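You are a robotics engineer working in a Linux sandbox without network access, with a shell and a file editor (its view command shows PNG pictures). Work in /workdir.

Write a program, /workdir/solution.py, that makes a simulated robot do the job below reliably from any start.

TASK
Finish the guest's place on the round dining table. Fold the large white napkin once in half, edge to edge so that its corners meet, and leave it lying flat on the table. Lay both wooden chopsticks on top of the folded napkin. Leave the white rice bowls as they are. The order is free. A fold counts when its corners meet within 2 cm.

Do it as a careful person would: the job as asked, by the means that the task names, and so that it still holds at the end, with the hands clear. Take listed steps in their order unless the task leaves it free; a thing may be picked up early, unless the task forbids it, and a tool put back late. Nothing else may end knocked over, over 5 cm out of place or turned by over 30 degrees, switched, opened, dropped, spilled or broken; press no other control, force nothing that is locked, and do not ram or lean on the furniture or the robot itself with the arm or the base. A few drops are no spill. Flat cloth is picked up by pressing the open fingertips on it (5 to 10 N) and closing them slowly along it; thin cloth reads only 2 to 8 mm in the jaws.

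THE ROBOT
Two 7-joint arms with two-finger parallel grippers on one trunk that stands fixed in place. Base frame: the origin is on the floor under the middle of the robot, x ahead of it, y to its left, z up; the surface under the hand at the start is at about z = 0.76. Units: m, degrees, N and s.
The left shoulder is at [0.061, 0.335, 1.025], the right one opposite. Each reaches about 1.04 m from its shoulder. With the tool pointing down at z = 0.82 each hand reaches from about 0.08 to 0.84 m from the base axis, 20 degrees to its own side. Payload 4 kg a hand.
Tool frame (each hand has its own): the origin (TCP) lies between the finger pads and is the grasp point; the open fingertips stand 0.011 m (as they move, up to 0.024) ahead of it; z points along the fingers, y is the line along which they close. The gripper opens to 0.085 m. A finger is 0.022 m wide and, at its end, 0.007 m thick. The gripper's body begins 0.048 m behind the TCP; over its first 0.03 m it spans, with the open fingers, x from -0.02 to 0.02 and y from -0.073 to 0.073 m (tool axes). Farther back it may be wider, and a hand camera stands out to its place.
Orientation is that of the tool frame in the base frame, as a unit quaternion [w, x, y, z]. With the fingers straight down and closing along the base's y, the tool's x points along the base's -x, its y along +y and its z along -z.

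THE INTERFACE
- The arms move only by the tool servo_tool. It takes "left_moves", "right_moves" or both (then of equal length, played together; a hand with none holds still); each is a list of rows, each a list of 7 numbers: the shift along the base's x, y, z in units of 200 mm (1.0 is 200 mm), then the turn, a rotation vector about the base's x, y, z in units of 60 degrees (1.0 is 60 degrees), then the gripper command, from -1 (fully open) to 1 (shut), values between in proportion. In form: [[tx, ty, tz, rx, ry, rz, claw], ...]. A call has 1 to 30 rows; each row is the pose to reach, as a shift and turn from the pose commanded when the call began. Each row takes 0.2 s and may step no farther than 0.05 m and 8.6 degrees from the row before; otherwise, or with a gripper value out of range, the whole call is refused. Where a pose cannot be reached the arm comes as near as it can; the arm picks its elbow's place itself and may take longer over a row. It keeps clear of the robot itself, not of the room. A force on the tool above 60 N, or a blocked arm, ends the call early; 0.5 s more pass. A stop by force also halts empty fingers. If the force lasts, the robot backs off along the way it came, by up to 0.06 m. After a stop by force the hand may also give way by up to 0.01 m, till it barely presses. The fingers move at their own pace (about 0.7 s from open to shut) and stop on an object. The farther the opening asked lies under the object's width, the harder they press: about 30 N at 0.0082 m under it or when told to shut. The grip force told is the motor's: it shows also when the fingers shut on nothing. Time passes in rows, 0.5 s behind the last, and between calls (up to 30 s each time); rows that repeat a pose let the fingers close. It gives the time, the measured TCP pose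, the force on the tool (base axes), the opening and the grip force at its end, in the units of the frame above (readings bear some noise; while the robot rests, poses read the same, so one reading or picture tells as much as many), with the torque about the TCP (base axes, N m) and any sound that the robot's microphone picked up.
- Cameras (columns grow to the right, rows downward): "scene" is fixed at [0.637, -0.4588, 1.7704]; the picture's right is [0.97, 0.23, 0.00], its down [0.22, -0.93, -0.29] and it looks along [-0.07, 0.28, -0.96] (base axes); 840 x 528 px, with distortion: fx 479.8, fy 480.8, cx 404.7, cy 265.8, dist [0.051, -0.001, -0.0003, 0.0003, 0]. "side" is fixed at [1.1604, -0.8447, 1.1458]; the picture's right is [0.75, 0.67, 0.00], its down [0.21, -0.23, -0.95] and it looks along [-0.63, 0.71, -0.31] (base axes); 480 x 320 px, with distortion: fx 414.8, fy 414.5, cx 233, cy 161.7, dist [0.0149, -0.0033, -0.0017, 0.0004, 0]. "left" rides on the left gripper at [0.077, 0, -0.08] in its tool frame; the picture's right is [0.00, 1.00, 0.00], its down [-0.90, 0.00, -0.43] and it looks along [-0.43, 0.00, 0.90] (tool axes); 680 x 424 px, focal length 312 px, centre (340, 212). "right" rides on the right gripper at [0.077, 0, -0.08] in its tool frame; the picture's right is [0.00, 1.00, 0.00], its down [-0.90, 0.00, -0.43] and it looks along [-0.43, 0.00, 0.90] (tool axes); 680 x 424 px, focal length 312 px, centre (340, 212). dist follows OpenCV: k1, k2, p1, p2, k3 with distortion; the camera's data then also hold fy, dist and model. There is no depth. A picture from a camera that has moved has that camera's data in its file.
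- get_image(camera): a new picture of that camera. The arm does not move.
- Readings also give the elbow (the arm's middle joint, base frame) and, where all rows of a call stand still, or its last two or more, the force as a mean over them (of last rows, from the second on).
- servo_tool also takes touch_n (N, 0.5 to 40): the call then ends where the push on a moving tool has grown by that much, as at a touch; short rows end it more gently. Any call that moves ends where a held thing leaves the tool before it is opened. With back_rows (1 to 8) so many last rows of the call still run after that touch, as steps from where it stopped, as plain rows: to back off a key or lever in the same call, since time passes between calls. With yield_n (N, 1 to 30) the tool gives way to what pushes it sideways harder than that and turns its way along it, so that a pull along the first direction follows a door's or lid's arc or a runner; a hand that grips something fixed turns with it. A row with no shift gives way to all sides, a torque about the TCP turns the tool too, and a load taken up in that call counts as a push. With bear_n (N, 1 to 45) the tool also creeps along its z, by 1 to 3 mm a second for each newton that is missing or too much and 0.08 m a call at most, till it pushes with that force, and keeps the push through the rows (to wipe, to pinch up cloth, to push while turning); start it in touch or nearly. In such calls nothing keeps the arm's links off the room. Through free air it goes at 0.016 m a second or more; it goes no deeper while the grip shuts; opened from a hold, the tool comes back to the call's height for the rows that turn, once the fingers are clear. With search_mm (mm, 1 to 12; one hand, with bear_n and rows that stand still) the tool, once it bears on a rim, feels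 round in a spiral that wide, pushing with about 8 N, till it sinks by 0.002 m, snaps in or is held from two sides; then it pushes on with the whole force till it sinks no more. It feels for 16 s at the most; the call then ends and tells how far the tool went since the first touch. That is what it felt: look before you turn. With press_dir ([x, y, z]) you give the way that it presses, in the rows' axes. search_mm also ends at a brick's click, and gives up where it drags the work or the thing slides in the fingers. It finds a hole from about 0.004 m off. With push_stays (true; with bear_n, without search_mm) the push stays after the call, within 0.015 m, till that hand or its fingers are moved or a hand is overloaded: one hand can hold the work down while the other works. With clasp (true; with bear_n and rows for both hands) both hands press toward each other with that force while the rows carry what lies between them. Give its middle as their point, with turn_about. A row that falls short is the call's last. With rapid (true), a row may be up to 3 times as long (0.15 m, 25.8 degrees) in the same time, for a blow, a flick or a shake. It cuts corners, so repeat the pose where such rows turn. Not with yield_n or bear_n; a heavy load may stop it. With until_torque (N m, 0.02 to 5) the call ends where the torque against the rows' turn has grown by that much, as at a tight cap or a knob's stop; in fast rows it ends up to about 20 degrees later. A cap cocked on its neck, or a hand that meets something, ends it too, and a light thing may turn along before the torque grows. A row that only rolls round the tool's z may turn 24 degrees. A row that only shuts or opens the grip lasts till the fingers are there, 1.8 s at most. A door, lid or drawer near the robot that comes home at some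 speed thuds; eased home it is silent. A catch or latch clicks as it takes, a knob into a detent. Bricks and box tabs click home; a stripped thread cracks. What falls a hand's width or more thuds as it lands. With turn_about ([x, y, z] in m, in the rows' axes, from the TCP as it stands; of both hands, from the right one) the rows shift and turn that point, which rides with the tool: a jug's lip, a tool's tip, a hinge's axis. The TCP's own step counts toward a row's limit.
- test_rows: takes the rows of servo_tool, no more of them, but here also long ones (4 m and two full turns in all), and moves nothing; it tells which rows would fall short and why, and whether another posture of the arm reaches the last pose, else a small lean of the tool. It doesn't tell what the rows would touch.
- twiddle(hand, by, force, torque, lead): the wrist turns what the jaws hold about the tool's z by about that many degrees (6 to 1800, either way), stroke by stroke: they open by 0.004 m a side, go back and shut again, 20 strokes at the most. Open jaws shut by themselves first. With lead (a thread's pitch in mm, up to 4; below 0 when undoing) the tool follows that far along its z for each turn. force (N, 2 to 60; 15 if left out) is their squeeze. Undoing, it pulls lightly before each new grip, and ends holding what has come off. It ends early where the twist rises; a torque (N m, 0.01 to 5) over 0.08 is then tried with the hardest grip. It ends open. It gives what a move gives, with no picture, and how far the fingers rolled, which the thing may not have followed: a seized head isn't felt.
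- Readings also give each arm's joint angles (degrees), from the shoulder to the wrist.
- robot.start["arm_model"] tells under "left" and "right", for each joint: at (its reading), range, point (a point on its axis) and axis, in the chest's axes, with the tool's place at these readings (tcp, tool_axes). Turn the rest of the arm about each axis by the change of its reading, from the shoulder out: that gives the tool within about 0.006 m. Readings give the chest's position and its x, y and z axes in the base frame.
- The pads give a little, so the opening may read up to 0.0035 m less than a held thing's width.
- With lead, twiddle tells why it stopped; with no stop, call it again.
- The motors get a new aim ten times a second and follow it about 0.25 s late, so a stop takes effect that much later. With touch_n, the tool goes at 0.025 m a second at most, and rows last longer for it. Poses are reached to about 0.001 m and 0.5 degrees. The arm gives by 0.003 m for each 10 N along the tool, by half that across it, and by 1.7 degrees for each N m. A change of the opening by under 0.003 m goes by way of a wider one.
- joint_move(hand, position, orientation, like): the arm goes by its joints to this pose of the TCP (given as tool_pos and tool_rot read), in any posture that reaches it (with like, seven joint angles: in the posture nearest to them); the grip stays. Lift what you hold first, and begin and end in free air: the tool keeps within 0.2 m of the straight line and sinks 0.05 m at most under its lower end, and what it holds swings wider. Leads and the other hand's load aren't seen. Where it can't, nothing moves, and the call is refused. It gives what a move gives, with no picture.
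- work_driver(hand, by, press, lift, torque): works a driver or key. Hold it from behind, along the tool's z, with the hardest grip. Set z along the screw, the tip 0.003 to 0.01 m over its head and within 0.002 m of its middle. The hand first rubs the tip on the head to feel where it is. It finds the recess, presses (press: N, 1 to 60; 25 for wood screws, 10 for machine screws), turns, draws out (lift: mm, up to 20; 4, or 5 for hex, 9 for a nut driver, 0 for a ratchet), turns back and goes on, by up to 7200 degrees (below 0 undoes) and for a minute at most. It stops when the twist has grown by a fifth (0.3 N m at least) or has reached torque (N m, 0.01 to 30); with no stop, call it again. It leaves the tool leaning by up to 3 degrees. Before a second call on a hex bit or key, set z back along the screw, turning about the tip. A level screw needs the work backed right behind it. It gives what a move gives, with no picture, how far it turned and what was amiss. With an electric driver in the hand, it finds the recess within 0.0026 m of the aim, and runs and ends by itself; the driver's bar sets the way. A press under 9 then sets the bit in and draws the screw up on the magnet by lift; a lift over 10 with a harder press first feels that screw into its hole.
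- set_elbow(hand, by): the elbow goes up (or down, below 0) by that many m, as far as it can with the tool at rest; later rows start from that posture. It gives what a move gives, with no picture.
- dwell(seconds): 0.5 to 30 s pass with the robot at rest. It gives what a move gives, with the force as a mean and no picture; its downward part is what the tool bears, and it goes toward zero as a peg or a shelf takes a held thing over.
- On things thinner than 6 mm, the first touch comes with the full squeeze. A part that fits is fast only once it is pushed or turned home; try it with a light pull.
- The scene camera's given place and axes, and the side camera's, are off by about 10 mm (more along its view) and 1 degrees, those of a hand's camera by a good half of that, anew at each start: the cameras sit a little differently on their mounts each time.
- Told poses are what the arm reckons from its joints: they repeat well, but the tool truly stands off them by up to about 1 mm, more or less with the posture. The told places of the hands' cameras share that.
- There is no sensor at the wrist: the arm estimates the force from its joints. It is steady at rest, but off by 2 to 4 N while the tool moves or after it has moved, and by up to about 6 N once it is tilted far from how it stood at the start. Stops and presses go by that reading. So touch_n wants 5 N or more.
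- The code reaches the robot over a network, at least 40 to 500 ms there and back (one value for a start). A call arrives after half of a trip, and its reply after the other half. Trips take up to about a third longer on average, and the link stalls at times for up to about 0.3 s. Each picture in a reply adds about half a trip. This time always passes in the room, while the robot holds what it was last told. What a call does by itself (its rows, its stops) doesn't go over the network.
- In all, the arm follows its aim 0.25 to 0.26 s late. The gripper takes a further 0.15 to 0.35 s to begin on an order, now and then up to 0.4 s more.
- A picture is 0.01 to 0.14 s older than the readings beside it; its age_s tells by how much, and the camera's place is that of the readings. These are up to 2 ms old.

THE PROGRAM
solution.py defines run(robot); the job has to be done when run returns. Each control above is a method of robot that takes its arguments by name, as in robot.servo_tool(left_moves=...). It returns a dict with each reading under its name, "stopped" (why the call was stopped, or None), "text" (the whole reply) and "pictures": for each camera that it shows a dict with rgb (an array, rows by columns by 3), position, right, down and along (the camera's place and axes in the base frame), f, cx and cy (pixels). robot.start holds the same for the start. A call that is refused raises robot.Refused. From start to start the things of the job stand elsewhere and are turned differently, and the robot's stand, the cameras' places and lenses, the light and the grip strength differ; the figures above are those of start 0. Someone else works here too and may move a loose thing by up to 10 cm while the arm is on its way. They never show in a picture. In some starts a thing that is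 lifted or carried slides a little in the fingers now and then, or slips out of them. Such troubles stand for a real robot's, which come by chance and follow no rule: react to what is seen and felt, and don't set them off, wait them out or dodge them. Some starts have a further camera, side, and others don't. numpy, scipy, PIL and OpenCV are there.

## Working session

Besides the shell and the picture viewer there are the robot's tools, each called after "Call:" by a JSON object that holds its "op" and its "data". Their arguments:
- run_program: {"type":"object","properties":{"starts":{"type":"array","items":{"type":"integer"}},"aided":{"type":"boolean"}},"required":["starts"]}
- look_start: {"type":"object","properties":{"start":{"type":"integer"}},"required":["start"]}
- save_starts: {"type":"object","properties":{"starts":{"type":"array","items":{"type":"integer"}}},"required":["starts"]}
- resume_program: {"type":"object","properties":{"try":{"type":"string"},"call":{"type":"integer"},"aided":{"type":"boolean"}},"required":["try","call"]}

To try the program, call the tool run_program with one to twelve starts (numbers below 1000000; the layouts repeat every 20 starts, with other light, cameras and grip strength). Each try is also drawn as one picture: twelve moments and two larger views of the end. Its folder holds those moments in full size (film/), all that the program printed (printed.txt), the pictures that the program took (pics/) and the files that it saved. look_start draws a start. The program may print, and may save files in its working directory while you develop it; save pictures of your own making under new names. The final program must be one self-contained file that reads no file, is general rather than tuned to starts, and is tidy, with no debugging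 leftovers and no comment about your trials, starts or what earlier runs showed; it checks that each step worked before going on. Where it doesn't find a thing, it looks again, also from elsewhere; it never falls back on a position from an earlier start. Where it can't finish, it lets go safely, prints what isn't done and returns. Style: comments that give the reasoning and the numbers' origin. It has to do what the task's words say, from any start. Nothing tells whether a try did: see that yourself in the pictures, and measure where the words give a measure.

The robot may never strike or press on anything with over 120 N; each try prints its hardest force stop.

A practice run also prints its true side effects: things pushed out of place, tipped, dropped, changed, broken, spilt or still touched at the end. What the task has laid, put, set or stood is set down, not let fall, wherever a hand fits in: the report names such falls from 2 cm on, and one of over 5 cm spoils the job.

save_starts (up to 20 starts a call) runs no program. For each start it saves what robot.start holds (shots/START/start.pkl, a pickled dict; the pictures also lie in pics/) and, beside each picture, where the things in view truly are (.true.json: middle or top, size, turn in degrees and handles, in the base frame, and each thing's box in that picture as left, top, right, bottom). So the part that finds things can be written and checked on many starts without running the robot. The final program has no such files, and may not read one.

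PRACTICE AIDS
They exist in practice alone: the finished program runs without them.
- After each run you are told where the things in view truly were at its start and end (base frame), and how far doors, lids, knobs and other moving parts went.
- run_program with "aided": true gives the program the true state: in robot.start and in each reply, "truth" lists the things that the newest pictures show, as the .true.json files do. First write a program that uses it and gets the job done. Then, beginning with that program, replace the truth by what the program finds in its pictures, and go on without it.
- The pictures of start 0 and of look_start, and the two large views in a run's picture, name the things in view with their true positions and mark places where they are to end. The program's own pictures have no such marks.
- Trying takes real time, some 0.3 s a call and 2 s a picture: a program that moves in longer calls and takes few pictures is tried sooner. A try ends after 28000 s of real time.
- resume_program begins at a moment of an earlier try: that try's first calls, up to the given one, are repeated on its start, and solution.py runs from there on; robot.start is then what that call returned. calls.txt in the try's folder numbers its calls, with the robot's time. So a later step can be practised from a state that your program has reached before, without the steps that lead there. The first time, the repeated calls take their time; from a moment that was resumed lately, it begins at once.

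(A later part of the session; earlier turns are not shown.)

Call:
{"op": "run_program", "data": {"starts": [411440,92443,637446,18447,775448,203449,58450,864453,329454,146455,590457,981458]}}

```text
start 411440: the program ran to its end; ended at 124 s after 74 calls; force stops 0; side effects: none; picture: runs/028_start411440/film.png
truly, at the start (base frame, m): napkin middle [0.695, -0.024, 0.76], its own corners [[0.858, 0.09, 0.761], [0.581, 0.131, 0.763], [0.536, -0.138, 0.761], [0.815, -0.18, 0.761]], 96% lying open; dining table top [0.72, -0.1, 0.76], turned 180.0 degrees; chopstick middle [0.538, -0.482, 0.763], turned 104.0 degrees; chopstick middle [0.704, -0.211, 0.763], turned 8.0 degrees; rice bowl middle [0.64, -0.56, 0.789], turned 180.0 degrees
truly, at the end (base frame, m): napkin middle [0.704, -0.026, 0.762], its own corners [[0.793, 0.096, 0.761], [0.792, 0.103, 0.761], [0.755, -0.17, 0.767], [0.748, -0.17, 0.761]], 50% lying open; dining table top [0.72, -0.1, 0.76], turned 180.0 degrees; chopstick middle [0.727, -0.031, 0.765], turned 83.0 degrees; chopstick middle [0.69, -0.026, 0.765], turned -97.0 degrees
Done: the napkin is folded and both chopsticks lie on it.

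start 92443: the program ran to its end; ended at 129 s after 76 calls; force stops 0; side effects: none; picture: runs/028_start92443/film.png
truly, at the start (base frame, m): napkin middle [0.645, -0.024, 0.76], its own corners [[0.808, 0.09, 0.761], [0.531, 0.131, 0.763], [0.486, -0.138, 0.761], [0.765, -0.18, 0.761]], 96% lying open; dining table top [0.67, -0.1, 0.76], turned 180.0 degrees; chopstick middle [0.509, -0.355, 0.763], turned 174.0 degrees; chopstick middle [0.587, -0.303, 0.763], turned -178.0 degrees; rice bowl middle [0.59, -0.641, 0.789], turned 180.0 degrees
truly, at the end (base frame, m): napkin middle [0.657, -0.029, 0.762], its own corners [[0.748, 0.092, 0.761], [0.75, 0.093, 0.77], [0.701, -0.176, 0.768], [0.701, -0.172, 0.761]], 50% lying open; dining table top [0.67, -0.1, 0.76], turned 180.0 degrees; chopstick middle [0.681, -0.036, 0.765], turned 80.0 degrees; chopstick middle [0.645, -0.029, 0.765], turned 79.0 degrees
Done: the napkin is folded and both chopsticks lie on it.

start 637446: the program ran to its end; ended at 135 s after 75 calls; force stops 0; side effects: none; picture: runs/028_start637446/film.png
truly, at the start (base frame, m): napkin middle [0.695, 0.026, 0.76], its own corners [[0.858, 0.14, 0.761], [0.581, 0.181, 0.763], [0.536, -0.088, 0.761], [0.815, -0.13, 0.761]], 96% lying open; dining table top [0.72, -0.05, 0.76], turned 180.0 degrees; chopstick middle [0.573, -0.229, 0.763], turned 9.0 degrees; chopstick middle [0.725, -0.306, 0.763], turned -166.0 degrees; rice bowl middle [0.64, -0.576, 0.789], turned 180.0 degrees
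truly, at the end (base frame, m): napkin middle [0.704, 0.013, 0.762], its own corners [[0.8, 0.136, 0.761], [0.8, 0.135, 0.763], [0.737, -0.137, 0.769], [0.748, -0.131, 0.761]], 49% lying open; dining table top [0.72, -0.05, 0.76], turned 180.0 degrees; chopstick middle [0.691, 0.013, 0.765], turned -102.0 degrees; chopstick middle [0.729, 0.009, 0.765], turned 79.0 degrees
Done: the napkin is folded and both chopsticks lie on it.

start 18447: the program ran to its end; ended at 132 s after 77 calls; force stops 0; side effects: none; picture: runs/028_start18447/film.png
truly, at the start (base frame, m): napkin middle [0.645, 0.026, 0.76], its own corners [[0.808, 0.14, 0.761], [0.531, 0.181, 0.763], [0.486, -0.088, 0.761], [0.765, -0.13, 0.761]], 96% lying open; dining table top [0.67, -0.05, 0.76], turned 180.0 degrees; chopstick middle [0.727, -0.266, 0.763], turned 72.0 degrees; chopstick middle [0.629, -0.285, 0.763], turned -76.0 degrees; rice bowl middle [0.59, -0.496, 0.789], turned 180.0 degrees
truly, at the end (base frame, m): napkin middle [0.659, 0.015, 0.762], its own corners [[0.751, 0.138, 0.761], [0.756, 0.137, 0.763], [0.699, -0.135, 0.768], [0.7, -0.129, 0.761]], 50% lying open; dining table top [0.67, -0.05, 0.76], turned 180.0 degrees; chopstick middle [0.683, 0.01, 0.765], turned 79.0 degrees; chopstick middle [0.646, 0.016, 0.765], turned -101.0 degrees
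Done: the napkin is folded and both chopsticks lie on it.

start 775448: the program ran to its end; ended at 136 s after 74 calls; force stops 0; side effects: none; picture: runs/028_start775448/film.png
truly, at the start (base frame, m): napkin middle [0.645, 0.026, 0.76], its own corners [[0.808, 0.14, 0.761], [0.531, 0.181, 0.763], [0.486, -0.088, 0.761], [0.765, -0.13, 0.761]], 96% lying open; dining table top [0.67, -0.05, 0.76], turned -180.0 degrees; chopstick middle [0.744, -0.425, 0.763], turned 71.0 degrees; chopstick middle [0.573, -0.167, 0.763], turned 11.0 degrees; rice bowl middle [0.59, -0.63, 0.789], turned 180.0 degrees
truly, at the end (base frame, m): napkin middle [0.659, 0.025, 0.762], its own corners [[0.749, 0.146, 0.761], [0.753, 0.151, 0.761], [0.709, -0.12, 0.77], [0.701, -0.119, 0.761]], 51% lying open; dining table top [0.67, -0.05, 0.76], turned -180.0 degrees; chopstick middle [0.683, 0.022, 0.765], turned 81.0 degrees; chopstick middle [0.647, 0.025, 0.765], turned -99.0 degrees
Done: the napkin is folded and both chopsticks lie on it.

start 203449: the program ran to its end; ended at 134 s after 76 calls; force stops 0; side effects: none; picture: runs/028_start203449/film.png
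truly, at the start (base frame, m): napkin middle [0.645, -0.024, 0.76], its own corners [[0.808, 0.09, 0.761], [0.531, 0.131, 0.763], [0.486, -0.138, 0.761], [0.765, -0.18, 0.761]], 96% lying open; dining table top [0.67, -0.1, 0.76], turned -180.0 degrees; chopstick middle [0.68, -0.562, 0.763], turned 87.0 degrees; chopstick middle [0.656, -0.273, 0.763], turned -14.0 degrees; rice bowl middle [0.59, -0.597, 0.789], turned -180.0 degrees
truly, at the end (base frame, m): napkin middle [0.656, -0.033, 0.762], its own corners [[0.748, 0.09, 0.761], [0.755, 0.089, 0.761], [0.698, -0.182, 0.768], [0.697, -0.177, 0.761]], 51% lying open; dining table top [0.67, -0.1, 0.76], turned -180.0 degrees; chopstick middle [0.68, -0.039, 0.765], turned 78.0 degrees; chopstick middle [0.642, -0.034, 0.765], turned -101.0 degrees
Done: the napkin is folded and both chopsticks lie on it.

start 58450: the program ran to its end; ended at 151 s after 76 calls; force stops 0; side effects: none; picture: runs/028_start58450/film.png
truly, at the start (base frame, m): napkin middle [0.645, 0.026, 0.76], its own corners [[0.808, 0.14, 0.761], [0.531, 0.181, 0.763], [0.486, -0.088, 0.761], [0.765, -0.13, 0.761]], 96% lying open; dining table top [0.67, -0.05, 0.76], turned 180.0 degrees; chopstick middle [0.478, -0.285, 0.763], turned 83.0 degrees; chopstick middle [0.661, -0.298, 0.763], turned 10.0 degrees; rice bowl middle [0.59, -0.587, 0.789], turned 180.0 degrees
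truly, at the end (base frame, m): napkin middle [0.658, 0.019, 0.762], its own corners [[0.75, 0.142, 0.761], [0.753, 0.143, 0.764], [0.701, -0.13, 0.768], [0.7, -0.126, 0.761]], 50% lying open; dining table top [0.67, -0.05, 0.76], turned 180.0 degrees; chopstick middle [0.647, 0.022, 0.765], turned 80.0 degrees; chopstick middle [0.683, 0.013, 0.765], turned -100.0 degrees
Done: the napkin is folded and both chopsticks lie on it.

start 864453: the program ran to its end; ended at 141 s after 77 calls; force stops 0; side effects: none; picture: runs/028_start864453/film.png
truly, at the start (base frame, m): napkin middle [0.645, 0.026, 0.76], its own corners [[0.808, 0.14, 0.761], [0.531, 0.181, 0.763], [0.486, -0.088, 0.761], [0.765, -0.13, 0.761]], 96% lying open; dining table top [0.67, -0.05, 0.76], turned -180.0 degrees; chopstick middle [0.526, -0.398, 0.763], turned 171.0 degrees; chopstick middle [0.532, -0.245, 0.763], turned -2.0 degrees; rice bowl middle [0.59, -0.598, 0.789], turned -180.0 degrees
truly, at the end (base frame, m): napkin middle [0.655, 0.021, 0.762], its own corners [[0.745, 0.144, 0.761], [0.75, 0.146, 0.761], [0.699, -0.127, 0.768], [0.698, -0.122, 0.761]], 50% lying open; dining table top [0.67, -0.05, 0.76], turned -180.0 degrees; chopstick middle [0.678, 0.016, 0.765], turned 80.0 degrees; chopstick middle [0.641, 0.021, 0.765], turned -100.0 degrees
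Done: the napkin is folded and both chopsticks lie on it.

start 329454: the program ran to its end; ended at 168 s after 75 calls; force stops 0; side effects: none; picture: runs/028_start329454/film.png
truly, at the start (base frame, m): napkin middle [0.645, 0.026, 0.76], its own corners [[0.808, 0.14, 0.761], [0.531, 0.181, 0.763], [0.486, -0.088, 0.761], [0.765, -0.13, 0.761]], 96% lying open; dining table top [0.67, -0.05, 0.76], turned 180.0 degrees; chopstick middle [0.638, -0.34, 0.763], turned 176.0 degrees; chopstick middle [0.537, -0.235, 0.763], turned 174.0 degrees; rice bowl middle [0.644, -0.43, 0.789], turned 180.0 degrees
truly, at the end (base frame, m): napkin middle [0.66, 0.014, 0.762], its own corners [[0.754, 0.136, 0.761], [0.758, 0.135, 0.763], [0.7, -0.135, 0.769], [0.7, -0.131, 0.761]], 50% lying open; dining table top [0.67, -0.05, 0.76], turned 180.0 degrees; chopstick middle [0.685, 0.007, 0.765], turned 78.0 degrees; chopstick middle [0.648, 0.015, 0.765], turned 78.0 degrees; rice bowl middle [0.644, -0.43, 0.789], turned 180.0 degrees
Done: the napkin is folded and both chopsticks lie on it.

start 146455: the program ran to its end; ended at 136 s after 77 calls; force stops 0; side effects: none; picture: runs/028_start146455/film.png
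truly, at the start (base frame, m): napkin middle [0.695, 0.026, 0.76], its own corners [[0.858, 0.14, 0.761], [0.581, 0.181, 0.763], [0.536, -0.088, 0.761], [0.815, -0.13, 0.761]], 96% lying open; dining table top [0.72, -0.05, 0.76], turned 180.0 degrees; chopstick middle [0.603, -0.39, 0.763], turned 5.0 degrees; chopstick middle [0.673, -0.269, 0.763], turned -170.0 degrees; rice bowl middle [0.64, -0.537, 0.789], turned 180.0 degrees
truly, at the end (base frame, m): napkin middle [0.706, 0.02, 0.762], its own corners [[0.797, 0.143, 0.761], [0.801, 0.143, 0.761], [0.751, -0.127, 0.768], [0.75, -0.123, 0.761]], 50% lying open; dining table top [0.72, -0.05, 0.76], turned 180.0 degrees; chopstick middle [0.731, 0.013, 0.765], turned -99.0 degrees; chopstick middle [0.695, 0.019, 0.765], turned 80.0 degrees
Done: the napkin is folded and both chopsticks lie on it.

start 590457: the program ran to its end; ended at 127 s after 76 calls; force stops 0; side effects: none; picture: runs/028_start590457/film.png
truly, at the start (base frame, m): napkin middle [0.645, -0.024, 0.76], its own corners [[0.808, 0.09, 0.761], [0.531, 0.131, 0.763], [0.486, -0.138, 0.761], [0.765, -0.18, 0.761]], 96% lying open; dining table top [0.67, -0.1, 0.76], turned 180.0 degrees; chopstick middle [0.474, -0.412, 0.763], turned 91.0 degrees; chopstick middle [0.708, -0.494, 0.763], turned -85.0 degrees; rice bowl middle [0.59, -0.607, 0.789], turned 180.0 degrees
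truly, at the end (base frame, m): napkin middle [0.652, -0.028, 0.762], its own corners [[0.745, 0.094, 0.761], [0.743, 0.099, 0.764], [0.696, -0.173, 0.768], [0.697, -0.172, 0.761]], 50% lying open; dining table top [0.67, -0.1, 0.76], turned 180.0 degrees; chopstick middle [0.638, -0.026, 0.765], turned 80.0 degrees; chopstick middle [0.674, -0.033, 0.765], turned -99.0 degrees
Done: the napkin is folded and both chopsticks lie on it.

start 981458: the program ran to its end; ended at 157 s after 74 calls; force stops 0; side effects: none; picture: runs/028_start981458/film.png
truly, at the start (base frame, m): napkin middle [0.645, 0.026, 0.76], its own corners [[0.808, 0.14, 0.761], [0.531, 0.181, 0.763], [0.486, -0.088, 0.761], [0.765, -0.13, 0.761]], 96% lying open; dining table top [0.67, -0.05, 0.76], turned -180.0 degrees; chopstick middle [0.587, -0.247, 0.763], turned 165.0 degrees; chopstick middle [0.578, -0.19, 0.763], turned 180.0 degrees; rice bowl middle [0.638, -0.43, 0.789], turned -180.0 degrees
truly, at the end (base frame, m): napkin middle [0.652, 0.022, 0.762], its own corners [[0.743, 0.145, 0.761], [0.746, 0.147, 0.767], [0.697, -0.125, 0.768], [0.695, -0.122, 0.761]], 50% lying open; dining table top [0.67, -0.05, 0.76], turned -180.0 degrees; chopstick middle [0.678, 0.016, 0.765], turned 80.0 degrees; chopstick middle [0.64, 0.022, 0.765], turned 80.0 degrees; rice bowl middle [0.638, -0.43, 0.789], turned -180.0 degrees
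Done: the napkin is folded and both chopsticks lie on it.
```

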